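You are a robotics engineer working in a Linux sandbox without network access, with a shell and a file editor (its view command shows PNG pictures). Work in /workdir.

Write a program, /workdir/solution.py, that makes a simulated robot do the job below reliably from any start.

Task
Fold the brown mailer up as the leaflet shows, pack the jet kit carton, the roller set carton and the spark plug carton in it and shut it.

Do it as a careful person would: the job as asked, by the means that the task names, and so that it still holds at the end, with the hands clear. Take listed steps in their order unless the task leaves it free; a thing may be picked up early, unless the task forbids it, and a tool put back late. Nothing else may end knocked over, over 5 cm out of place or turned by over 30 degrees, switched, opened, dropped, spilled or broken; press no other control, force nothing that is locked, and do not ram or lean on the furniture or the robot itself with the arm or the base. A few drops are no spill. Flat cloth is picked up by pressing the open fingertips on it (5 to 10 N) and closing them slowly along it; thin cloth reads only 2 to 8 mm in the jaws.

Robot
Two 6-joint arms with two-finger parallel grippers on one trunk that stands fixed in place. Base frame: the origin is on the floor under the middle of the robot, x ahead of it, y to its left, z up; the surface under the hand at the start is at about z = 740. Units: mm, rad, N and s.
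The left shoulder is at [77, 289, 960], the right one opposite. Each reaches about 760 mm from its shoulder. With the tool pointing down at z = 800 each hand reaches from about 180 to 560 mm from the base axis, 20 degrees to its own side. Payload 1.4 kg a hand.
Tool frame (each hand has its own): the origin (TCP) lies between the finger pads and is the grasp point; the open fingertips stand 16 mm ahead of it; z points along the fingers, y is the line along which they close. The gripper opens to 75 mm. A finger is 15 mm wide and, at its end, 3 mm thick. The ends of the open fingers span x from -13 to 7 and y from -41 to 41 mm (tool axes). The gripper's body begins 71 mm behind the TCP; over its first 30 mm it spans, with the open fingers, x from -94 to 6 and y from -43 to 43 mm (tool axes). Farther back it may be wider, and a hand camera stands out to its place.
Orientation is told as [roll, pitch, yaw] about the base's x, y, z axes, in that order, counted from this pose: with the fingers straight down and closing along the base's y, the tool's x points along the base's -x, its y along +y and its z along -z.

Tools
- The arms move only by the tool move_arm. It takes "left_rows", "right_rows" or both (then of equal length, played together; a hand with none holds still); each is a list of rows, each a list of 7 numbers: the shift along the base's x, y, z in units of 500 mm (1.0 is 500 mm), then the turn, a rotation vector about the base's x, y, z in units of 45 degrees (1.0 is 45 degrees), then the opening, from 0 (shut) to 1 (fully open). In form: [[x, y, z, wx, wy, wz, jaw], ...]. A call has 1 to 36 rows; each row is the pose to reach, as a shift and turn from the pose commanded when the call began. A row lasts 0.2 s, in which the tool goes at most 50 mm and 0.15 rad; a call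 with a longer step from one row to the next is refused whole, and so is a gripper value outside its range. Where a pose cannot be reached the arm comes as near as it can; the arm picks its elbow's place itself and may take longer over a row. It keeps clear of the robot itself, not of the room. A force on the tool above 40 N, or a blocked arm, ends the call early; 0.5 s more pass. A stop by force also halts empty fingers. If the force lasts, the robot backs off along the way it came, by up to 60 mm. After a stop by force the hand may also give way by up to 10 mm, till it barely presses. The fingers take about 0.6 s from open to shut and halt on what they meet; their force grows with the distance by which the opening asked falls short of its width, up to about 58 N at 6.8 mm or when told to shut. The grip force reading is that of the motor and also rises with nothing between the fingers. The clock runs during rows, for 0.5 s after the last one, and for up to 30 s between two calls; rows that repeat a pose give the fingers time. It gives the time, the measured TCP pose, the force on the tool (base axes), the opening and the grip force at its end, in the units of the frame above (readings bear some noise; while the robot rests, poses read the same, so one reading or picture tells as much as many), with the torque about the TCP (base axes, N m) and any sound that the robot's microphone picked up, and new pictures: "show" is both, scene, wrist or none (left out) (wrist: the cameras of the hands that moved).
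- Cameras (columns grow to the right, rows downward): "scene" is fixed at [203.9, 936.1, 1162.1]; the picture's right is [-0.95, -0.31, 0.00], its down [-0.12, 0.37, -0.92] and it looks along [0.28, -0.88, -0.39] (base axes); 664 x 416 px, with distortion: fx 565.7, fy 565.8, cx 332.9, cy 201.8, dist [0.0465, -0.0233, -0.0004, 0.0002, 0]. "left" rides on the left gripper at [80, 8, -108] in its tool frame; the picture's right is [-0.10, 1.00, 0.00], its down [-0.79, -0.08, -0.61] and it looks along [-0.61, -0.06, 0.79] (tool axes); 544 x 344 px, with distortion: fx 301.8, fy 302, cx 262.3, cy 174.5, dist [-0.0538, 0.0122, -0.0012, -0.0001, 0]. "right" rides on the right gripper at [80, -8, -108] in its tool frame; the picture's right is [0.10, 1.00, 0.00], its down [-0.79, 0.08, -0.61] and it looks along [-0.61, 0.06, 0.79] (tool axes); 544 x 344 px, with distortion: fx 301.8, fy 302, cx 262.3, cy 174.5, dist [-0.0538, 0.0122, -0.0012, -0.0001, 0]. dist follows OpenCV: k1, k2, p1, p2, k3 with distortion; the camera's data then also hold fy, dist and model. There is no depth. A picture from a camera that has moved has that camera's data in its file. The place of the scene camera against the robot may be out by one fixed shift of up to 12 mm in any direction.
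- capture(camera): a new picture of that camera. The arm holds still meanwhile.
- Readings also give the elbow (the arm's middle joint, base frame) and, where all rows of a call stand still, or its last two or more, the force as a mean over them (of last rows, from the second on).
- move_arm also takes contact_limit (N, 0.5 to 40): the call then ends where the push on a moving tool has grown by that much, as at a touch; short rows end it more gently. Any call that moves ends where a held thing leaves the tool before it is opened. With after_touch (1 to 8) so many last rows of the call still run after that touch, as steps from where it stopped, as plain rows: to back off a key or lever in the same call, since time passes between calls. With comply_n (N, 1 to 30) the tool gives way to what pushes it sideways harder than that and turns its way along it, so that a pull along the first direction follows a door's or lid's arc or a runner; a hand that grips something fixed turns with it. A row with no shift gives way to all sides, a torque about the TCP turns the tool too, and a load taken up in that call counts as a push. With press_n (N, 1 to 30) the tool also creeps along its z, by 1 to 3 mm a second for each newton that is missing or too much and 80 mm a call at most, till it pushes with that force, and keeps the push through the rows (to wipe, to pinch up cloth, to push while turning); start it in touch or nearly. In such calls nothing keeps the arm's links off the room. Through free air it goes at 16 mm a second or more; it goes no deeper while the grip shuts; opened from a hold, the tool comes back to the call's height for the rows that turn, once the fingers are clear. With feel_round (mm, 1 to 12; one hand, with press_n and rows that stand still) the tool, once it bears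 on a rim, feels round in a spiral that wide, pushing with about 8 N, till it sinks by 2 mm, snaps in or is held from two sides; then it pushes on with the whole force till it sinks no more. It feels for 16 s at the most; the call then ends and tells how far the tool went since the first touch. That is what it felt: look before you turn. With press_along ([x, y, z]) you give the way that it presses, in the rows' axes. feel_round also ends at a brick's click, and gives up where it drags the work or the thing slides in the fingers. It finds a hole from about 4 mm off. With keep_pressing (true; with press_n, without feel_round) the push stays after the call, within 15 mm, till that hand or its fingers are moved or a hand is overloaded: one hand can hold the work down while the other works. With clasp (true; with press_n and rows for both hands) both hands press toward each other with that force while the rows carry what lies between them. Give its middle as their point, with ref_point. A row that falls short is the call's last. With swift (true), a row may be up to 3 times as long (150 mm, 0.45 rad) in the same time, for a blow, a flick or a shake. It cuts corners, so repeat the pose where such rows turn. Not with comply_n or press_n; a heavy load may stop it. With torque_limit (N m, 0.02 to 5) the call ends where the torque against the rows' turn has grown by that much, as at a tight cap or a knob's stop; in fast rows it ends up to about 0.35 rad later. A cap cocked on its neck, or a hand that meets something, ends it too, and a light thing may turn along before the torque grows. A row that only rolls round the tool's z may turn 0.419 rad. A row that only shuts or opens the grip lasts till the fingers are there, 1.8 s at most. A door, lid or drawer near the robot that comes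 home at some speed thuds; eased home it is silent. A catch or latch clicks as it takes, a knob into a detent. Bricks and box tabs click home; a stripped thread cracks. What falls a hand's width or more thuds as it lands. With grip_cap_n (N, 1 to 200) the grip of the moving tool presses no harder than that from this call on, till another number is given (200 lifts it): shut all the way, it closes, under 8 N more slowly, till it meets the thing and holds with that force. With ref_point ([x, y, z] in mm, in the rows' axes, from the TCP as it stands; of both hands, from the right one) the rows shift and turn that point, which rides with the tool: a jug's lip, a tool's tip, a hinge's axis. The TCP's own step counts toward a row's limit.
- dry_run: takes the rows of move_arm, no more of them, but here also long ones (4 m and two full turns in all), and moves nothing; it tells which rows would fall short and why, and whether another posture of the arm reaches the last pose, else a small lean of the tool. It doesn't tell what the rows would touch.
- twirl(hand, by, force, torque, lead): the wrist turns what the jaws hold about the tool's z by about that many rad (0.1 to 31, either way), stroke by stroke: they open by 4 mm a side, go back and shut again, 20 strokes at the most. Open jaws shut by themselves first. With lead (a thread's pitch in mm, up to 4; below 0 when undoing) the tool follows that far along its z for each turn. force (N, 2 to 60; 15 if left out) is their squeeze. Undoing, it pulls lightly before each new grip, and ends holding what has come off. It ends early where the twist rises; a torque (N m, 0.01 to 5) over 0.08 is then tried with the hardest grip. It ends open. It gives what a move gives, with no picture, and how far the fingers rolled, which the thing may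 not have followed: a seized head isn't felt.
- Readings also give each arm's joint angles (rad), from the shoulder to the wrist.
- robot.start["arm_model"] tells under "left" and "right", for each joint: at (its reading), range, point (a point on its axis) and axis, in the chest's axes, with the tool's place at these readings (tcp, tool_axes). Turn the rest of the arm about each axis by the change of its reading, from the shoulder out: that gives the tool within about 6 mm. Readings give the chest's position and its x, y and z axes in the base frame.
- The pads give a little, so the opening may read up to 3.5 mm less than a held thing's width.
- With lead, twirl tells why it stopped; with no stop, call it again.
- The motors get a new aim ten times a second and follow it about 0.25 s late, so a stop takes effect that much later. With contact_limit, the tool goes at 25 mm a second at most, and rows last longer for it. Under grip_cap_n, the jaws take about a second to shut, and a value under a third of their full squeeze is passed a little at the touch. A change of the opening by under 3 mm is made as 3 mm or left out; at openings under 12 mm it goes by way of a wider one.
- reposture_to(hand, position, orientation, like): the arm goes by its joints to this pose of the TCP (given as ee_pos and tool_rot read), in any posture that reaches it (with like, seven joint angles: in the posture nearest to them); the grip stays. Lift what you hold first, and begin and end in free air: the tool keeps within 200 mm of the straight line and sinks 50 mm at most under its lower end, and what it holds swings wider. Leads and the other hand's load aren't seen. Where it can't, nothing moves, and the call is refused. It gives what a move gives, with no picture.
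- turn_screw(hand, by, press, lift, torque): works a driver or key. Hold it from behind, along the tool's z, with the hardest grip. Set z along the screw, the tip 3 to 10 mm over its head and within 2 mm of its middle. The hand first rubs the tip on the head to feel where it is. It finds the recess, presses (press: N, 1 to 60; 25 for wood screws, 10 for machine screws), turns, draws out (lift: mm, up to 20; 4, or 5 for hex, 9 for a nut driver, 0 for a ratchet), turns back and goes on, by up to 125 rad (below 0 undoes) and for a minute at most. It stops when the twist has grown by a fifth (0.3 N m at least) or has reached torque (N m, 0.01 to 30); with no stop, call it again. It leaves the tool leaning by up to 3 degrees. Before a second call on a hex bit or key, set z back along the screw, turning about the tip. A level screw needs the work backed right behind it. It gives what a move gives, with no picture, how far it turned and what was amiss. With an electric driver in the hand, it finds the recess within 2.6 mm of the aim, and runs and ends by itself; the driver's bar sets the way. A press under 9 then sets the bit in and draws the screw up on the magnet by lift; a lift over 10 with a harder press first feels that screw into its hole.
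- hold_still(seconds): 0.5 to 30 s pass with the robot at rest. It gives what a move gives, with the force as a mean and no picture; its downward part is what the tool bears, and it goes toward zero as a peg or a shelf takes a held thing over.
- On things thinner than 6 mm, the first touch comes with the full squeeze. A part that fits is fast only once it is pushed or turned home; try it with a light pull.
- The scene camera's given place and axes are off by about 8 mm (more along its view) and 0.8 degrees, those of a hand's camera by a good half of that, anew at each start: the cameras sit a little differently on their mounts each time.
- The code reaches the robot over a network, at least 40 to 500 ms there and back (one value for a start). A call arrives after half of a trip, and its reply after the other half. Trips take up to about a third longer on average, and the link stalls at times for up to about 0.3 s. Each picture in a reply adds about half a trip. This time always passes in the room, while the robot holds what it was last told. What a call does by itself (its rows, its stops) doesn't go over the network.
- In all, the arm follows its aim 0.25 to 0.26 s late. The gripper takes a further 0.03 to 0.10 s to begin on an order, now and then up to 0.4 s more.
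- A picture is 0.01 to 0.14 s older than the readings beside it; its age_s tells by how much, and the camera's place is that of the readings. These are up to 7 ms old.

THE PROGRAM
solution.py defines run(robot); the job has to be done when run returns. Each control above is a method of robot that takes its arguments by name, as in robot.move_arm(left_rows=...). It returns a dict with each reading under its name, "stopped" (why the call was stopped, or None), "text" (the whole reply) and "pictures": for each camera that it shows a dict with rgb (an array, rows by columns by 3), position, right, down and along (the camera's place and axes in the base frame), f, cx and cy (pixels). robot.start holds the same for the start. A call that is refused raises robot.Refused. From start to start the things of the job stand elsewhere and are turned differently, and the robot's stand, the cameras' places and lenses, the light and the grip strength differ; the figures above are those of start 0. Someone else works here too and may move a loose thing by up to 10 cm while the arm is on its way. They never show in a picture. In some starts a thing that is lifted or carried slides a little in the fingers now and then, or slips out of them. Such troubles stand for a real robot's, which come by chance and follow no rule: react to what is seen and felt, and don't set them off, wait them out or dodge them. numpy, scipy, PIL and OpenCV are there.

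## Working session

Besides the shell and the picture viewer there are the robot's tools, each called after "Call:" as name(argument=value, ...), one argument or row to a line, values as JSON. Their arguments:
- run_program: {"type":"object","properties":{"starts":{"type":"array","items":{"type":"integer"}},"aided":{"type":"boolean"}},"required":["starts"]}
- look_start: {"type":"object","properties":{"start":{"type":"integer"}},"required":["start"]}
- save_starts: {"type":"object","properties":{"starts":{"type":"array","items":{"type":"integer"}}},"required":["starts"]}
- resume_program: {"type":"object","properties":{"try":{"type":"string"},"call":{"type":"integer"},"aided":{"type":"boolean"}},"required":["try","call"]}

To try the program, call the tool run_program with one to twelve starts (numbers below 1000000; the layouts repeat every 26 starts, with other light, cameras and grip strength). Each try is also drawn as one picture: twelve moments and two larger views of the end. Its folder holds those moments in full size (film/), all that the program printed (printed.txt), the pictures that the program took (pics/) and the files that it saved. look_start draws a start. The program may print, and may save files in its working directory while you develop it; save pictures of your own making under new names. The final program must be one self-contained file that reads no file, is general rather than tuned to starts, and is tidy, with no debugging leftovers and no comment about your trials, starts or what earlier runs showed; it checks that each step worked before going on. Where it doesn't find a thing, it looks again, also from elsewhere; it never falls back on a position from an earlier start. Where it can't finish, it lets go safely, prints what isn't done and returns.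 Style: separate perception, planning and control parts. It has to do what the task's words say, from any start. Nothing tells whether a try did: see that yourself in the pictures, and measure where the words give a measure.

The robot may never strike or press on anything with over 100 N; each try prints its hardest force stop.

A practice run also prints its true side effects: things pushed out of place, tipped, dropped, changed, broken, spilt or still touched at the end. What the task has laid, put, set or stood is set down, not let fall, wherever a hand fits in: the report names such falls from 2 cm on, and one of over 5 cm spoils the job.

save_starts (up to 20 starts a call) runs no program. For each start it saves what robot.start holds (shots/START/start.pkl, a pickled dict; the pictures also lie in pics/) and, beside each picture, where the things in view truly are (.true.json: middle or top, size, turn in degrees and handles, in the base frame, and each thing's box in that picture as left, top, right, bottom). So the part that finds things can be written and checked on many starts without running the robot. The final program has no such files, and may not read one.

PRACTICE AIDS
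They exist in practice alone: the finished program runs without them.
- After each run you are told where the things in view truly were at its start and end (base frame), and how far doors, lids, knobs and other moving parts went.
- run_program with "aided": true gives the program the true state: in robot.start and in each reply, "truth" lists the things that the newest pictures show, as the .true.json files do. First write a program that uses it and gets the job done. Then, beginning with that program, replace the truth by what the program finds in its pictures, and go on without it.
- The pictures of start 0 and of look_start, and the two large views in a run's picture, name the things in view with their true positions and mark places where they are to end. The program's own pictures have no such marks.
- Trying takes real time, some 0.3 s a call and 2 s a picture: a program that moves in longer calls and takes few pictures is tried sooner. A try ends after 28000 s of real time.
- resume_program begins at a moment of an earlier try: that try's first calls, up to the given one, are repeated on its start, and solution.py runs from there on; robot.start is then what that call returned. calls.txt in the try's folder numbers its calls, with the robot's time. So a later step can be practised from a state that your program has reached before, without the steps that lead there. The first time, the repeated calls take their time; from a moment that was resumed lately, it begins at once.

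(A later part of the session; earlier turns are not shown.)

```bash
            stance.move([behind(angle) for angle in np.linspace(first, last, 12)], step=8)
        self.motion.pause(7)
        back = [behind(angle).relaxed() for angle in np.linspace(top, 70, 8)]
        stance.move(back + [finger(back[-1].at + vec(-20, -15, 60))], step=10)
        self.unpress(stance, anchor)

    def crease_front_ear(self, side, top):
        """Swings a front ear round the end of its standing wall, which the other hand grips."""
        stance = self.stance(side)

        def on_wall(angle, gap, radius=50):
            at = on_flap((-61.5, 62 + 0.4 * (radius - 50)), FRONT, radius, angle)[0]
            return Way(at, rot_y(angle - 90) @ hand_axes(-90, 0, 22), gap)

        def behind(angle, distance=4.5):
            along, folding = vec(sind(angle), -cosd(angle), 0), vec(cosd(angle), sind(angle), 0)
            return Way(vec(-64, -100, 35) + 43 * along - distance * folding,
                       flap_axes(-folding, max(angle - 90, -70), 18), 0, 1.5 * folding)

        wall = np.clip(self.angle["front wall"], 72, 100)
        ready = behind(0, 35).relaxed()
        stance.reach(ready.shifted(0, 0, 80), on_wall(wall, 38, 125))
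        stance.move([ready], [on_wall(wall, 38)], step=20)
        stance.move(hold=[on_wall(wall, 0)] * 4 + [on_wall(83, 0).pushing(0, 0, -8)], step=8)
        stance.sweep([behind(angle) for angle in np.linspace(0, top, 20)], stride=4, limit=4)
        self.motion.pause(7)
        back = [behind(angle).relaxed() for angle in np.linspace(top, 60, 8)]
        stance.move(back, step=10)
        stance.move([back[-1].shifted(0, 0, 80)], [on_wall(90, 0)])
        stance.move(hold=[on_wall(88, 38)] * 3 + [on_wall(88, 38, 125)], step=20)

    def turn_back_wall(self):
        """Grips the left back ear and turns the back wall up as far as the wrist allows; keeps the grip."""
        stance = self.stance("left")
        start = self.angle["back wall"]

        def on_ear(angle, gap=0):
            at = on_flap((61.5, -100), -FRONT, 46, angle, -28)[0]
            return Way(at, hand_axes(0, start - angle - 3), gap)

        ready = on_ear(start, 38)
        stance.reach(Way(ready.at + vec(-25, 0, 75), hand_axes(0, -20), 38))
        stance.move([ready.shifted(0, 0, 40), ready], step=15)
        stance.move([on_ear(start)] * 5)
        if not 0.5 < self.motion.opening("left") < 6:
            print("ear grip", self.motion.opening("left"))
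        end = min(start + 63, 90)
        stance.move([on_ear(angle).pushing(0, 0, -8) for angle in np.linspace(start, end, 16)]
                    + [on_ear(end).pushing(0, 0, -12)])
        return end

    def trim_back_wall(self, change, force=12):
        """Turns the gripped back wall on, or back."""
        stance = self.stance("left")
        grip, hinge = stance.from_base(self.motion.hands["left"].goal), vec(61.5, 0, CARD / 2)
        turns = [rot_y(-angle) for angle in np.linspace(0, change, 2 + int(abs(change) / 4))]
        stance.move([Way(hinge + turn @ (grip.at - hinge), turn @ grip.axes, 0, (0, 0, -force)) for turn in turns])

    def let_go(self, name, away=(-10, 0, 90)):
        stance = self.stance(name)
        grip = stance.from_base(self.motion.hands[name].goal).relaxed()
        stance.move([grip] * 2 + [grip.opened(32)] * 4 + [grip.opened(32).shifted(*away)], step=25)

    def raise_back_wall(self):
        """Leaves the left hand holding the back wall upright."""
        weight = Way(vec(-25, 160, 2), hand_axes(0, 0, 25), 0)
        for _ in range(4):
            stance = self.stance("left")
            stance.reach(hold=weight.shifted(0, 10, 110))
            self.press(stance, weight, 6)
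            for _ in range(3):
                self.scout.look(("tilt", "back wall"), hands=("left",))
                end = self.turn_back_wall()
                if end > 86:
                    break
                self.motion.pause(5)
                self.trim_back_wall(-25, force=3)
                self.let_go("left", (-30, 0, 70))
            self.unpress(stance, weight)
            self.angle["back wall"] = end
            for _ in range(3):
                self.scout.look(("back wall",), hands=("right",))
                miss = 87.5 - self.angle["back wall"]
                if abs(miss) < 2.5:
                    return
                if abs(miss) > 12:
                    break
                self.trim_back_wall(miss)
            self.let_go("left")
            self.scout.look(("tilt", "back wall"))
        raise Trouble("the back wall does not come up")

    def grip_side_wall(self, side):
        stance = self.stance(side)
        grip = Way(vec(-8, -100, 35), flap_axes(RIGHT, 0, 0, 25), 38)
        stance.reach(grip.shifted(-25, -5, 95))
        stance.move([grip], step=20)
        stance.move([grip.opened(0)] * 4 + [grip.opened(0).pushing(0, 0, -6)])

    def start_side_wall(self, side):
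        """Rolls the box a little with the holding hand, slips a finger under the side flap and lifts it."""
        stance, u = self.stance(side), -8
        stance.work_with(-FULL_GAP / 2)
        grip, edge = stance.from_base(self.motion.hands[stance.holder].goal), vec(0, 104, 0)

        def rolled(angle, force):
            return Way(edge + rot_x(-angle) @ (grip.at - edge), rot_x(-angle) @ grip.axes, 0, (0, 0, -force))

        def under(angle):
            at, along, folding = on_flap((u, -103.3), RIGHT, 148, angle, CARD / 2)
            way = Way(at, flap_axes(RIGHT, 0, 36, 12), FULL_GAP, folding - along)
            return way.backed(-18)

        outside = under(0)._replace(at=vec(u, -268, 4)).relaxed()
        stance.reach(outside.shifted(0, 0, 90))
        stance.move([outside], step=25)
        stance.move(hold=[rolled(angle, 6) for angle in (0, 2, 4, 6, 8)])
        stance.move([outside.shifted(0, 32, 0)], step=8)
        stance.move(hold=[rolled(4, 6), rolled(0, 6), rolled(0, 12)], step=8)
        stance.move([under(angle) for angle in range(8, 57, 4)], step=10)
        self.motion.pause(2)
        back = [under(angle).relaxed() for angle in (45, 35, 25)]
        stance.move(back + [back[-1].shifted(0, -35, -5), back[-1].shifted(0, -45, 90)], step=15)

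    def roll_side_wall(self, side):
        """Raises the outer wall, leads the inner wall over the ears and pinches it home."""
        stance, u = self.stance(side), -8

        def rising(angle):
            at, _, folding = on_flap((u, -103.3), RIGHT, np.interp(angle, [0, 50], [138, 128]), angle,
                                     np.interp(angle, [0, 50], [0, 4]))
            return Way(at, flap_axes(RIGHT, 0, np.interp(angle, [10, 35], [42, 50]), 25), 0, folding)

        def over(angle):
            folding = vec(0, cosd(angle), -sind(angle))
            at = (vec(u, -101.5, 75) + 50 * vec(0, sind(angle), cosd(angle))
                  - folding * np.interp(angle, [0, 90, 135], [5, 2, 0]))
            axes = flap_axes(RIGHT, 0, np.interp(angle, [0, 30, 90, 135], [50, 50, 30, 0]), 25)
            gap = np.interp(angle, [0, 30, 60, 90, 135], [0, 45, 68, 64, 40])
            return Way(at - axes[:, 1] * gap / 2, axes, gap, folding * np.interp(angle, [90, 135], [2, 0]))

        def astride(z, gap):
            return Way(vec(u, -104.8 + max(gap, 14) / 2, z), flap_axes(RIGHT, 0, 0, 25), gap)

        ready = rising(10).relaxed().shifted(0, -12, 0)
        stance.reach(ready.shifted(0, 0, 110))
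        stance.move([ready], step=25)
        stance.move([rising(angle) for angle in range(10, 91, 5)]
                    + [over(angle) for angle in np.linspace(0, 135, 19)], step=12)
        stance.move([astride(30, 36), astride(10, 36)], step=6)
        stance.move([astride(10, 30), astride(10, 0).opened(28)])
        self.motion.sounds = ""
        for _ in range(4):
            stance.move([astride(10, 0)] * 3)
            if self.motion.opening(side) < 10:
                break
        print("pinch", self.motion.opening(side), self.motion.sounds)
        free = astride(14, 0).shifted(0, -2, 0).opened(30)
        stance.move([free] * 3 + [free.shifted(-22, 0, 110)])


E
cat > src/85_pack.py <<'E'
class Packer(Skill):
    """Moves cartons about the table and into the box."""

    GRIP_FORCE = 10

    def choose_grip(self, carton, pitches):
        """The cost, hand, yaw and pitch of the easiest grip."""
        options = []
        for name, arm in self.motion.arms.items():
            crossing = max(0, -SIGN[name] * unplace(self.scout.mailer.pose, place(carton.pose, UP))[1]) / 40
            for rank, pitch in enumerate(pitches):
                cost, yaw = carton_grip(arm, self.scout.table, carton, pitch)
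                options.append((cost + crossing + 0.5 * rank, name, yaw, pitch))
        return min(options)

    def in_box(self, carton):
        u, v, _ = np.abs(unplace(self.scout.mailer.pose, place(carton.pose, UP)))
        return u < 61 and v < 100

    def pick_up(self, name, pitches):
        """Takes a carton after a last close look at it; returns the hand and its pitch."""
        scout, motion = self.scout, self.motion
        for _ in range(4):
            carton = scout.cartons[name]
            _, hand, yaw, pitch = self.choose_grip(carton, pitches)
            grip = Way(place(carton.pose, vec(0, 0, carton.floor + 6)), grip_axes(yaw, pitch), FULL_GAP, 0 * UP)
            motion.reach({hand: grip.backed(60).shifted(0, 0, 80)})
            motion.move({hand: [grip.backed(60).shifted(0, 0, 20)]})
            seen = find_carton([scout.capture(hand)], scout.colours, name, carton.floor)
            if seen and np.abs(np.r_[seen.pose[:2] - carton.pose[:2], wrap(seen.pose[2] - yaw, 180)]).max() < 20:
                break
            motion.move({hand: [grip.backed(60).shifted(0, 0, 90)]})
            scout.cartons[name] = seen or scout.search_carton(name)
        else:
            raise Trouble(f"the {name} carton keeps moving")
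        scout.cartons[name] = seen
        width = seen.size[1]
        grip = Way(place(seen.pose, vec(0, 0, seen.floor + 6)), grip_axes(yaw + wrap(seen.pose[2] - yaw, 180), pitch),
                   min(width + 22, FULL_GAP), 0 * UP)
        motion.move({hand: [grip.shifted(0, 0, 28), grip]}, step=14)
        motion.move({hand: [grip.opened(0)] * 4}, grip_cap_n=self.GRIP_FORCE)
        print("grip", name, hand, pitch, motion.opening(hand))
        if abs(motion.opening(hand) - width) > 6:
            raise Trouble(f"the hand missed the {name} carton")
        motion.move({hand: [grip.opened(0).shifted(0, 0, 30)]}, step=15, carrying=True)
        return hand, pitch

    def set_aside(self, name, keep_clear):
        """Moves a carton to a free, handy place."""
        scout, motion = self.scout, self.motion
        pitches = (30, 15, 45, 0, 55)
        others = [carton.footprint() for carton in scout.cartons.values() if carton.name != name]
        hand = self.choose_grip(scout.cartons[name], pitches)[1]
        spot = free_spot(motion.arms[hand], scout.table, scout.cartons[name], keep_clear + others)
        if spot is None:
            raise Trouble(f"there is no free place for the {name} carton")
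        hand, pitch = self.pick_up(name, pitches)
        down = Way(place(spot.pose, vec(0, 0, 5)), grip_axes(spot.pose[2], pitch), 0, 0 * UP)
        motion.reach({hand: down.shifted(0, 0, 36)}, carrying=True)
        motion.move({hand: [down, down.pushing(0, 0, -2)]}, step=8, carrying=True)
        free = down.opened(min(spot.size[1] + 20, FULL_GAP))
        motion.move({hand: [free] * 3 + [free.shifted(0, 0, 40), free.backed(60).shifted(0, 0, 60)]}, grip_cap_n=200)
        scout.cartons[name] = spot
        scout.cartons[name] = find_carton([scout.capture(hand)], scout.colours, name) or scout.search_carton(name)

    def pack(self, name):
        """Sets a carton down in the box and nudges it to its side."""
        hand, pitch = self.pick_up(name, (30, 35, 25))
        stance = self.stance(hand)
        width = self.scout.cartons[name].size[1]
        slot = -SIGN[hand] * CARTONS[name].slot
        down = Way(vec(3, 36 * slot, CARD + 5), hand_axes(0, -pitch), 0)
        stance.reach(down._replace(at=vec(-15, -190, 45)), carrying=True)
        stance.move([down._replace(at=vec(-15, -175, 100)), down.shifted(-8, 0, 92), down.shifted(0, 0, 70)],
                    carrying=True)
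        stance.move([down, down.pushing(0, 0, -2)], step=10, carrying=True)
        free = down.opened(width + 8)
        stance.move([free] * 3, grip_cap_n=200)
        if slot:
            free = Way(down.at + vec(0, 19 * slot, 7), rot_x(12 * slot) @ down.axes, free.gap)
            stance.move([free.pushing(0, 0.5 * slot, 0), free.shifted(0, -4 * slot, 0)], step=4)
            free = free.shifted(0, -4 * slot, 0)
        stance.move([free.shifted(0, -5 * slot, 25), free.shifted(-15, -15 * slot, 110)], step=20)


def toward_lid(angle):
    """The direction of a panel that hangs on the upright back wall, folded by angle in all."""
    return vec(-sind(angle), 0, cosd(angle))


class LidCloser(Skill):
    """Creases the lid's tuck and wings and shuts the lid."""

    LID = 119.5

    def hinge(self, v):
        """A point on the lid's hinge."""
        return on_flap((61.5, v), -FRONT, 73.2, self.angle["back wall"])[0]

    def lid_lean(self):
        return self.angle["lid"] + self.angle["back wall"] - 90

    @staticmethod
    def on_front_wall(gap, height=50):
        return Way(vec(-61.5 - 0.035 * height, 62 + 0.4 * (height - 50), height), hand_axes(-90, 0, 22), gap)

    def grip_front_wall(self, stance):
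        stance.reach(hold=self.on_front_wall(38, 125))
        stance.move(hold=[self.on_front_wall(38)], step=20)
        stance.move(hold=[self.on_front_wall(0)] * 4 + [self.on_front_wall(0).pushing(0, 0, -14)])

    def release_front_wall(self, stance):
        stance.move(hold=[self.on_front_wall(0)] + [self.on_front_wall(38)] * 4 + [self.on_front_wall(38, 125)], step=20)
        stance.move(hold=[self.on_front_wall(38, 150).shifted(-10, 90, 0)])

    def crease_tuck(self, top):
        """Grips the tuck and turns it about its crease, leaning the lid back as it goes."""
        stance = self.stance("right")
        start = vec(self.lid_lean(), self.angle["tuck"])

        def on_tuck(lid, tuck, gap=0, force=0.0):
            at = self.hinge(-52) + self.LID * toward_lid(lid) + 30 * toward_lid(lid + tuck)
            return Way(at, rot_y(-lid - tuck) @ hand_axes(90, 0, -45), gap, -force * toward_lid(lid + 90))

        self.grip_front_wall(stance)
        stance.reach(on_tuck(*start, 45).backed(95))
        stance.move([on_tuck(*start, 45)], step=25)
        stance.move([on_tuck(*start)] * 3)
        stance.move([on_tuck(*state, 0, 2.8) for state in np.linspace(start, (-30, top), 24)])
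        self.motion.pause(6)
        stance.move([on_tuck(*state) for state in np.linspace((-30, top), (-12, 70), 8)])
        free = on_tuck(-12, 70, 38)
        stance.move([free] * 4 + [free.backed(100)])
        self.release_front_wall(stance)

    def crease_wing(self, side, pinch):
        """Swings a wing round the lid's edge with one finger and pinches it against the lid."""
        stance, z = self.stance(side), 120
        hinge = self.hinge(0)
        u = hinge[0] - (z - hinge[2]) * np.tan(np.radians(self.lid_lean()))
        axes = hand_axes(-90, 0, -42)

        def behind(angle):
            along, opening = vec(-sind(angle), -cosd(angle), 0), vec(cosd(angle), -sind(angle), 0)
            turned = rot_z(np.interp(angle, [0, 60], [15, 0])) @ axes
            at = (vec(u - np.interp(angle, [0, 15, 70, 110], [0, 10, 10, 0]), -92.3, z)
                  + np.interp(angle, [90, 135], [46, 38]) * along + np.interp(angle, [45, 90], [6, 2]) * opening)
            gap = np.interp(angle, [0, 90, 135], [20, 65, 40])
            return Way(at + turned[:, 1] * gap / 2, turned, gap,
                       -opening * np.interp(angle, [40, 100, 135], [3.5, 2.5, 1]))

        def astride(gap):
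            return Way(vec(u + CARD / 2 - min(gap, 30) / 2, -55, z), axes, gap)

        self.grip_front_wall(stance)
        ready = behind(0).relaxed().shifted(18, 0, 0)
        stance.reach(ready._replace(at=vec(-10, -200, 140)))
        stance.move([ready.shifted(0, -50, 0), ready])
        for first in (0, 45, 90):
            stance.move([behind(angle) for angle in np.linspace(first, first + 45, 7)], step=8)
        stance.move([astride(gap) for gap in np.linspace(36, pinch, 7)])
        self.motion.pause(6)
        free = astride(FULL_GAP)
        stance.move([astride(gap) for gap in (20, 30, 45, 60)] + [free] * 2)
        stance.move([free.shifted(0, -75, 10), free.shifted(-50, -140, 60)], step=20)
        self.release_front_wall(stance)

    def shut(self):
        """Leads the tuck down behind the front wall with one finger, then presses the lid with the other."""
        stance, hinge = self.stance("right"), self.hinge(-25)
        anchor = Way(vec(-10, 101, 75), hand_axes(0, -15, 28), 0)

        def on_tuck(lid, tuck):
            axes = rot_y(min(-3, 90 - lid - tuck / 2)) @ hand_axes(90, 0, -30)
            tuck_folding, lid_folding = toward_lid(lid + tuck + 90), toward_lid(lid + 90)
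            at = hinge + self.LID * toward_lid(lid) + 40 * toward_lid(lid + tuck) - 2 * tuck_folding
            gap = ((at - hinge) @ lid_folding + CARD / 2) / (axes[:, 1] @ lid_folding)
            gap = np.clip(gap + np.interp(lid, [30, 60], [25, 6]), 0, FULL_GAP)
            tuck_force = 4 * np.clip((tuck - 59) / 42, 0, 1)
            lid_force = max(0, 170 - tuck_force * (40 + self.LID * cosd(tuck))) / 85 * (lid > 10)
            return Way(at - axes[:, 1] * gap / 2, axes, gap, tuck_force * tuck_folding + lid_force * lid_folding)

        def on_lid(lid, force):
            axes = rot_y(-12) @ hand_axes(90, 0, -30)
            return Way(hinge + radius * toward_lid(lid) + axes[:, 1] * 32, axes, 64, force * toward_lid(lid + 90))

        states = [(self.lid_lean(), self.angle["tuck"])]
        states += [state for state in ((12, 85), (30, 100), (48, 112), (62, 112), (72, 106))
                   if state[0] > min(states[0][0] + 5, 60)]
        path = [on_tuck(*state) for a, b in zip(states, states[1:]) for state in np.linspace(a, b, 7)[1:]]
        radius = np.linalg.norm(path[-1].at - path[-1].axes[:, 1] * path[-1].gap / 2 - hinge)
        ready = on_tuck(*states[0]).relaxed().opened(64)
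        stance.reach(ready.shifted(-20, -110, 40), anchor.shifted(-20, 40, 55))
        self.press(stance, anchor, 15)
        stance.move([ready.shifted(0, -70, 40), ready.shifted(0, 0, 30)])
        stance.sweep(path, stride=2)
        stance.sweep([on_lid(lid, 2.5) for lid in np.linspace(72, 88, 6)], stride=1)
        stance.move([on_lid(90, 4)] * 3 + [on_lid(90, 8)] * 2, step=6)
        self.motion.pause(6)
        stance.move([on_lid(90, 0), on_lid(90, 0).shifted(-20, -40, 110)], step=10)
        self.unpress(stance, anchor)


E
sed -i 's/    def reach(self, work=None, hold=None):/    def reach(self, work=None, hold=None, **options):/; s/        self.motion.reach({name: self.to_base(way) for name, way in ((self.worker, work), (self.holder, hold)) if way})/        ways = {self.worker: work, self.holder: hold}\n        self.motion.reach({name: self.to_base(way) for name, way in ways.items() if way}, **options)/' src/70_look.py
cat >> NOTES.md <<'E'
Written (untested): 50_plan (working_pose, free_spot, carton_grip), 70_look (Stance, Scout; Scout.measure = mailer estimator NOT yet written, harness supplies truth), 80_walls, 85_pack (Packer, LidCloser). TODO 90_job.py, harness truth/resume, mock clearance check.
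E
```

```text
(no output)
```

```bash
cd /workdir && ls && wc -l src/*.py
```

```text
__pycache__
build.py
cal.py
dev.py
film.py
geo.py
harness.py
main.py
mock.py
pics
plot.py
runs
shots
solution.py
src
start0
steps.py
tmp
tools.py
vis.py
x.py
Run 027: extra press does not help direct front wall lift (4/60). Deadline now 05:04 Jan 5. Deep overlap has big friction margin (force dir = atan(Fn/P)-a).
Run 029: single-finger holder has no torsion capacity: push must point AT the holder, else blank turns. Real push = nominal - ~2.5N joint friction. mock.py now takes real call numbers.
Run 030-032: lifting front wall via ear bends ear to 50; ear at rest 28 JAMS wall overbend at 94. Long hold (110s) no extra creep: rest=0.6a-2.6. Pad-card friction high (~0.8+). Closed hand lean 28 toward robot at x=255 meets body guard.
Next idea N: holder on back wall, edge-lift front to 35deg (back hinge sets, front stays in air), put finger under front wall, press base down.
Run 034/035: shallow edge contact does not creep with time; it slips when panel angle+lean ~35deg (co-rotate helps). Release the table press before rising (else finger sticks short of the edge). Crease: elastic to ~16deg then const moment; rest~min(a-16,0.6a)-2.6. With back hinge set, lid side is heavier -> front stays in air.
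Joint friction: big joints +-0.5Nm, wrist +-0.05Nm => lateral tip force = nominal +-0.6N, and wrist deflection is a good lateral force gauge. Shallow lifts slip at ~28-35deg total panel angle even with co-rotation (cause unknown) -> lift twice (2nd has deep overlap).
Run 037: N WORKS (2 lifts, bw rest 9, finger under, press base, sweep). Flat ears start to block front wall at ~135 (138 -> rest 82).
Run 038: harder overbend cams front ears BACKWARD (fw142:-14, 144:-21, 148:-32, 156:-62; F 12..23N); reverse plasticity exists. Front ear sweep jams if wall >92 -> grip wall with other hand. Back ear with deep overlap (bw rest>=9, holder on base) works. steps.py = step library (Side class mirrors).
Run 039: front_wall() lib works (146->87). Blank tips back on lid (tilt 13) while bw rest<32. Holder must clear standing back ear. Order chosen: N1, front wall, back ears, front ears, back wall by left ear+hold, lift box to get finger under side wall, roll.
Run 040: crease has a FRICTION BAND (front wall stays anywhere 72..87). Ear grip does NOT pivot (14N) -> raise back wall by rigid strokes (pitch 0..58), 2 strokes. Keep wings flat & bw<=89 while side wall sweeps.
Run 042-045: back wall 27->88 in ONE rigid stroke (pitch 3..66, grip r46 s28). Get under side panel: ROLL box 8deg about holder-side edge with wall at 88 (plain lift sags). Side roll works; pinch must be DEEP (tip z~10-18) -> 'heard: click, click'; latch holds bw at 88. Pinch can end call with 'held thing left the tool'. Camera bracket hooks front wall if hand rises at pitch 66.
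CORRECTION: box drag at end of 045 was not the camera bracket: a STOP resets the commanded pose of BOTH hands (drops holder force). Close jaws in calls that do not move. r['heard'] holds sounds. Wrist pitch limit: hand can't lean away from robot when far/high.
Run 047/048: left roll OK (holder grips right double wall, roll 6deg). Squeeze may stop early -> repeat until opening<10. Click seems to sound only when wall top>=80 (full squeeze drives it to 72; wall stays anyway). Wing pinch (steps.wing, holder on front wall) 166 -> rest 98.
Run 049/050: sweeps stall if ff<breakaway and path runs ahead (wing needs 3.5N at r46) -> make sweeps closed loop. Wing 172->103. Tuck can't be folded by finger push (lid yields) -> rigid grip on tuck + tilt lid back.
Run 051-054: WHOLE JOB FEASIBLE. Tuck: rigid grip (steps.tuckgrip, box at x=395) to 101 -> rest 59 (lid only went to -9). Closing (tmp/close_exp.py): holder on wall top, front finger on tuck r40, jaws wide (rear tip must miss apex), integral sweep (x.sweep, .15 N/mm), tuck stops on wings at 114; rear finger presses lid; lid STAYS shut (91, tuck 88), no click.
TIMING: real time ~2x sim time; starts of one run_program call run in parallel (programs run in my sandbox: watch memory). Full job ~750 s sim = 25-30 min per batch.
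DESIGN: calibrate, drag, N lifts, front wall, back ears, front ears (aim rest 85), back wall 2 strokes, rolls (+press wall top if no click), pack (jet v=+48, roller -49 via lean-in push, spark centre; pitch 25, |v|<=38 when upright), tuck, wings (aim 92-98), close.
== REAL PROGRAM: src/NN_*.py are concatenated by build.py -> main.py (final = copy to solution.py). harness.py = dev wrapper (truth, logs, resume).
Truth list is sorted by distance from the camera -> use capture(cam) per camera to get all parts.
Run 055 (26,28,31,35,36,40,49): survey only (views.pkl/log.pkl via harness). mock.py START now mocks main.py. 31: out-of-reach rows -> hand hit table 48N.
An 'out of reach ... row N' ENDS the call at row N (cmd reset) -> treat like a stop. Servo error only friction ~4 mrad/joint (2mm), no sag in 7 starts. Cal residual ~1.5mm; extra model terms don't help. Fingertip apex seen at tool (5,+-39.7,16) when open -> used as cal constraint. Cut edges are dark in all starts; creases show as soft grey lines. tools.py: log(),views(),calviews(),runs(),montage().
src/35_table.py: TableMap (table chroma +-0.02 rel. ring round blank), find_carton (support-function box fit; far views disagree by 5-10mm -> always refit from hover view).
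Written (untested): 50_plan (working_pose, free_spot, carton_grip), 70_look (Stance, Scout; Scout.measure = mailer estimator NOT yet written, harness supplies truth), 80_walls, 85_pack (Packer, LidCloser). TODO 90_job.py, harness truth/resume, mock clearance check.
  108 src/10_head.py
  130 src/20_arm.py
   85 src/25_things.py
  200 src/30_view.py
  140 src/35_table.py
  128 src/50_plan.py
  193 src/60_control.py
  161 src/70_look.py
  306 src/80_walls.py
  203 src/85_pack.py
 1654 total
```

```bash
cd /workdir && cat src/10_head.py src/20_arm.py src/25_things.py
```

```text
"""Folds a flat mailer, packs three cartons into it and shuts it.

Parts: models (arms, hands, mailer, cartons), perception, planning, control, skills, and the job.
Units are mm, N and degrees; joint angles are in rad.  The mailer's frame has its origin on the table
under the middle of the base, u toward the lid, v to the left and z up.
"""
import re
from collections import namedtuple

import cv2
import numpy as np
from scipy.optimize import least_squares
from scipy.spatial.transform import Rotation

cv2.setNumThreads(1)

TABLE = 740.0
HANDS = ("left", "right")
CAMERAS = (*HANDS, "scene")
SIGN = {"left": 1, "right": -1}
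OTHER = {"left": "right", "right": "left"}
UP = np.array([0.0, 0.0, 1.0])
DOWNWARD = np.diag([-1.0, 1.0, -1.0])
FULL_GAP = 75.0
FINGERTIP = np.array([0.0, 0.0, 16.0])


class Trouble(Exception):
    """A step did not work."""


# ======================================================================================================
# Geometry
# ======================================================================================================

def sind(angle):
    return np.sin(np.radians(angle))


def cosd(angle):
    return np.cos(np.radians(angle))


def vec(*values):
    return np.array(values, float)


def unit(v):
    return v / np.maximum(np.linalg.norm(v, axis=-1, keepdims=True), 1e-9)


def wrap(angle, period=360.0):
    return (angle + period / 2) % period - period / 2


def rot(rotation_vector):
    return cv2.Rodrigues(np.array(rotation_vector, float))[0]


def rotvec(matrix):
    return Rotation.from_matrix(matrix).as_rotvec()


def rot_x(angle):
    return rot([np.radians(angle), 0, 0])


def rot_y(angle):
    return rot([0, np.radians(angle), 0])


def rot_z(angle):
    return rot([0, 0, np.radians(angle)])


def hand_axes(yaw, lean_u=0.0, lean_v=0.0):
    """Tool axes of a downward hand, turned by yaw, whose wrist leans toward +u and +v."""
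    return rot(np.radians([-lean_v, lean_u, 0])) @ rot_z(yaw) @ DOWNWARD


def place(pose, points):
    """Base-frame positions of points given in a frame (x, y, yaw) on the table."""
    return np.asarray(points, float) @ rot_z(pose[2]).T + vec(pose[0], pose[1], TABLE)


def unplace(pose, points):
    return (np.asarray(points, float) - vec(pose[0], pose[1], TABLE)) @ rot_z(pose[2])


def at_height(points, z):
    return np.c_[points, np.full(len(points), float(z))]


def border_samples(polygon, spacing, margin=2.0):
    """Points along the sides of a polygon, with their outward normals."""
    following = np.roll(polygon, -1, 0)
    sense = np.sign((polygon[:, 0] * following[:, 1] - polygon[:, 1] * following[:, 0]).sum())
    points, normals = [], []
    for a, b in zip(polygon, following):
        length = np.linalg.norm(b - a)
        if length > 2 * margin + 1:
            along = (b - a) / length
            for s in np.linspace(margin, length - margin, max(2, int(length / spacing))):
                points.append(a + s * along)
                normals.append(sense * vec(along[1], -along[0]))
    return np.array(points), np.array(normals)


# ======================================================================================================
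# Models
# ======================================================================================================

class Arm:
    """Kinematics of one arm.  True joint angles are the readings plus calibrated offsets."""

    JOINTS = [0, 1, 3, 4, 5, 6]
    STIFFNESS = vec(80, 80, 80, 10, 10, 10) * 1000  # N mm / rad
    MARGIN = vec(0.05, 0.05, 0.42, 0.05, 0.05, 0.05), 0.05  # the elbow stays short of straight

    def __init__(self, start, name):
        model = start["arm_model"][name]
        chest, axes = np.array(start["chest position"]), np.array(start["chest axes"])
        self.name = name
        self.home = np.array(model["at"])[self.JOINTS]
        self.range = np.array(model["range"])[self.JOINTS]
        self.points = np.array(model["point"])[self.JOINTS] @ axes + chest
        self.axes = unit(np.array(model["axis"])[self.JOINTS] @ axes)
        self.tcp = np.array(model["tcp"]) @ axes + chest
        self.tool = rot(rotvec((np.array(model["tool_axes"]) @ axes).T))
        self.offset = np.zeros(6)
        position, tool = self.read_pose(start)
        eye, eye_axes = nominal_camera(start["pictures"][name])
        self.mount = self.nominal_mount = (tool.T @ (eye - position), tool.T @ eye_axes)

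    def read_pose(self, reading):
        turn = Rotation.from_euler("xyz", reading[self.name + "_tool_rot"]).as_matrix()
        return np.array(reading[self.name + "_ee_pos"], float), turn @ DOWNWARD

    def joints(self, reading):
        return np.array(reading[self.name + "_joint angles"])[self.JOINTS] + self.offset

    def limits(self):
        low, high = self.range.T + self.offset
        return low + self.MARGIN[0], high - self.MARGIN[1]

    def chain(self, q):
        """TCP, tool axes, joint points and joint axes."""
        turn, shift = np.eye(3), np.zeros(3)
        points, axes = np.zeros((6, 3)), np.zeros((6, 3))
        for i in range(6):
            points[i], axes[i] = turn @ self.points[i] + shift, turn @ self.axes[i]
            turn = turn @ rot(self.axes[i] * (q[i] - self.home[i]))
            shift = points[i] - turn @ self.points[i]
        return turn @ self.tcp + shift, turn @ self.tool, points, axes

    def forward(self, q):
        return self.chain(q)[:2]

    def camera(self, q):
        position, tool = self.forward(q)
        return position + tool @ self.mount[0], tool @ self.mount[1]

    def inverse(self, target, target_axes, point, q):
        """Joints that put a tool point on the target; at a limit the orientation gives way first.

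        Also returns the miss, in mm plus degrees."""
        low, high = self.limits()
        q = np.clip(q, low, high)
        weight = 25.0
        for _ in range(40):
            position, tool, points, axes = self.chain(q)
            position = position + tool @ point
            error = np.r_[target - position, weight * rotvec(target_axes @ tool.T)]
            jacobian = np.vstack([np.cross(axes, position - points).T, weight * axes.T])
            for _ in range(4):
                step = np.linalg.solve(jacobian.T @ jacobian + 10 * np.eye(6), jacobian.T @ error)
                stuck = ((q <= low) & (step < 0)) | ((q >= high) & (step > 0))
                if not stuck.any():
                    break
                jacobian[:, stuck] = 0
            if np.abs(step).max() < 2e-4:
                break
            q = np.clip(q + step * min(1, 0.3 / np.abs(step).max()), low, high)
        return q, np.linalg.norm(error[:3]) + np.degrees(np.linalg.norm(error[3:]) / weight)

    def posture(self, target, target_axes, point):
        """Like inverse, from whichever roll of the wrist serves best."""
        reach = target - self.points[0]
        seed = self.home.copy()
        seed[0] += self.axes[0][2] * (np.arctan2(reach[1], reach[0])
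                                      - np.arctan2(*(self.tcp - self.points[0])[1::-1]))
        best = None
        for roll in (0.0, 1.6, -1.6):
            found = self.inverse(target, target_axes, point, np.r_[seed[:5], roll])
            if best is None or found[1] < best[1]:
                best = found
            if best[1] < 0.5:
                break
        return best

    def spheres(self, q):
        """Centres and radii of spheres that cover the forearm, the hand and its camera."""
        position, tool, points, _ = self.chain(q)
        hand = np.array([(0, 0, 0, 42), (-35, 0, -40, 55), (-20, 0, -85, 55), (-70, 0, -85, 55),
                         (-44, 0, -135, 45), (-44, 0, -190, 45), (35, 0, -122, 22), (87, 0, -120, 28)], float)
        centres = np.vstack([hand[:, :3] @ tool.T + position, np.linspace(points[2], points[3], 6)])
        return centres, np.r_[hand[:, 3], np.full(6, 42.0)]

    def trunk_clearance(self, q):
        centres, radii = self.spheres(q)
        beyond = np.abs(centres) - vec(135, 370, 893)
        return (np.linalg.norm(np.maximum(beyond, 0), axis=1) - radii).min()

    def lowest(self, q):
        centres, radii = self.spheres(q)
        return (centres[:, 2] - radii).min() - TABLE


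def arm_clearance(arm, q, other, other_q):
    (a, radii_a), (b, radii_b) = arm.spheres(q), other.spheres(other_q)
    return (np.linalg.norm(a[:, None] - b, axis=2) - radii_a[:, None] - radii_b).min()


def cuboid(xs, ys, zs):
    return np.array([(x, y, z) for x in xs for y in ys for z in zs], float)


def hand_shape(gap):
    """Convex pieces of a hand in its tool frame."""
    sections = [(0, -6, 3), (16, -20, 6), (28, -31, 10), (46, -50, 16), (66, -76, 26), (80, -94, 27)]
    pieces = [cuboid((-94, 6), (-43, 43), (-64, -101))]
    for side in (1, -1):
        cuts = [cuboid((back, 6), (side * gap / 2, side * (gap / 2 + thickness)), [16 - depth])
                for depth, back, thickness in sections]
        pieces += [np.vstack(pair) for pair in zip(cuts, cuts[1:])]
    return pieces


def mirrored(half):
    """A polygon from its half with v > 0."""
    half = np.array(half, float)
    return np.vstack([half, half[::-1] * [1, -1]])


CARD = 3.0
OUTLINE = mirrored([
    (-124.2, 3.9), (-126.4, 7.3), (-129.8, 9.5), (-133.7, 10.3), (-133.7, 100), (-132, 100), (-129.8, 131.8),
    (-116, 156.8), (-68.4, 156.8), (-65, 151.7), (-62.5, 152), (-63, 176.3), (-59, 176.3), (-55.9, 253),
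    (-44, 253.2), (-43, 255.3), (-21, 255.3), (-20, 253.1), (20, 253.1), (21, 255.3), (43, 255.3), (44, 253.2),
    (55.9, 253), (59, 176.3), (63, 176.3), (62.5, 152), (65, 151.7), (68.4, 156.8), (116, 156.8), (129.8, 131.8),
    (132, 100), (137.5, 100), (143.1, 115.4), (154, 129.7), (169, 143.3), (186.8, 155.5), (224.5, 155.5),
    (246.7, 94), (254, 92), (254, 87.7), (301.3, 87.2), (311.1, 83.1), (317.7, 76.3), (320.5, 66.9)])

Panel = namedtuple("Panel", "parent pivot outward shape")


def mailer_panels():
    """The panels of the flat blank, parents first.  Each hinges at its pivot, across its outward way."""
    panels = {
        "base": Panel(None, (0, 0), (1, 0), mirrored([(-61.5, 103.3), (61.5, 103.3)])),
        "front wall": Panel("base", (-61.5, 0), (-1, 0), mirrored([(-133.7, 100), (-61.5, 100)])),
        "back wall": Panel("base", (61.5, 0), (1, 0), mirrored([(61.5, 100), (134.7, 100)])),
        "lid": Panel("back wall", (134.7, 0), (1, 0), mirrored([(134.7, 92.3), (254.2, 92.3)])),
        "tuck": Panel("lid", (254.2, 0), (1, 0),
                      mirrored([(254.2, 87.5), (301.3, 87.2), (314, 80), (320.5, 66.9)]))}
    ear = np.array([(65, 100), (132, 100), (129.8, 131.8), (116, 156.8), (68.4, 156.8), (65, 151.7)])
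    wing = [(137.5, 92.3), (246.7, 92.3), (224.5, 155.5), (186.8, 155.5), (169, 143.3), (154, 129.7),
            (143.1, 115.4)]
    for side, s in SIGN.items():
        for name, parent, shape in (
                ("front ear", "front wall", ear * [-1, 1]),
                ("back ear", "back wall", ear),
                ("outer wall", "base", [(-63, 103.3), (63, 103.3), (63, 176.3), (-63, 176.3)]),
                ("wall top", side + " outer wall", [(-59, 176.3), (59, 176.3), (59, 183.1), (-59, 183.1)]),
                ("inner wall", side + " wall top", [(-59, 183.1), (59, 183.1), (55.9, 253.5), (-55.9, 253.5)]),
                ("wing", "lid", wing)):
            shape = np.array(shape, float) * [1, s]
            panels[f"{side} {name}"] = Panel(parent, (0, shape[0, 1]), (0, s), shape)
    return panels


PANELS = mailer_panels()


class Mailer:
    """Where the mailer is, how far it tips back about its rear crease, and how far each panel is folded."""

    def __init__(self, pose):
        self.pose = np.array(pose, float)
        self.angle = dict.fromkeys(PANELS, 0.0)
        self.tilt = 0.0

    def frames(self):
        """Per panel, the turn and shift that take its flat coordinates to the base frame."""
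        turn = rot_z(self.pose[2]) @ rot_y(self.tilt)
        rear = vec(61.5, 0, CARD / 2)
        frames = {"base": (turn, place(self.pose, rear) - turn @ rear)}
        for name, panel in list(PANELS.items())[1:]:
            pivot = vec(*panel.pivot, CARD / 2)
            fold = rot(vec(panel.outward[1], -panel.outward[0], 0) * np.radians(self.angle[name]))
            turn, shift = frames[panel.parent]
            frames[name] = (turn @ fold, shift + turn @ (pivot - fold @ pivot))
        return frames


CartonKind = namedtuple("CartonKind", "size hue saturation slot")
CARTONS = {"jet kit": CartonKind((70, 46, 17), 140, 0.17, 1),
           "roller set": CartonKind((62, 44, 19), -125, 0.22, -1),
           "spark plug": CartonKind((84, 24, 21), 80, 0.55, 0)}


class Carton(namedtuple("Carton", "name pose size floor")):
    """A carton whose first side runs along the pose's yaw, on a floor that high above the table."""

    def corners(self):
        length, width, height = self.size
        return place(self.pose, cuboid((-length / 2, length / 2), (-width / 2, width / 2),
                                       (self.floor, self.floor + height)))

    def footprint(self):
        return self.corners()[[0, 2, 6, 4]]
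```

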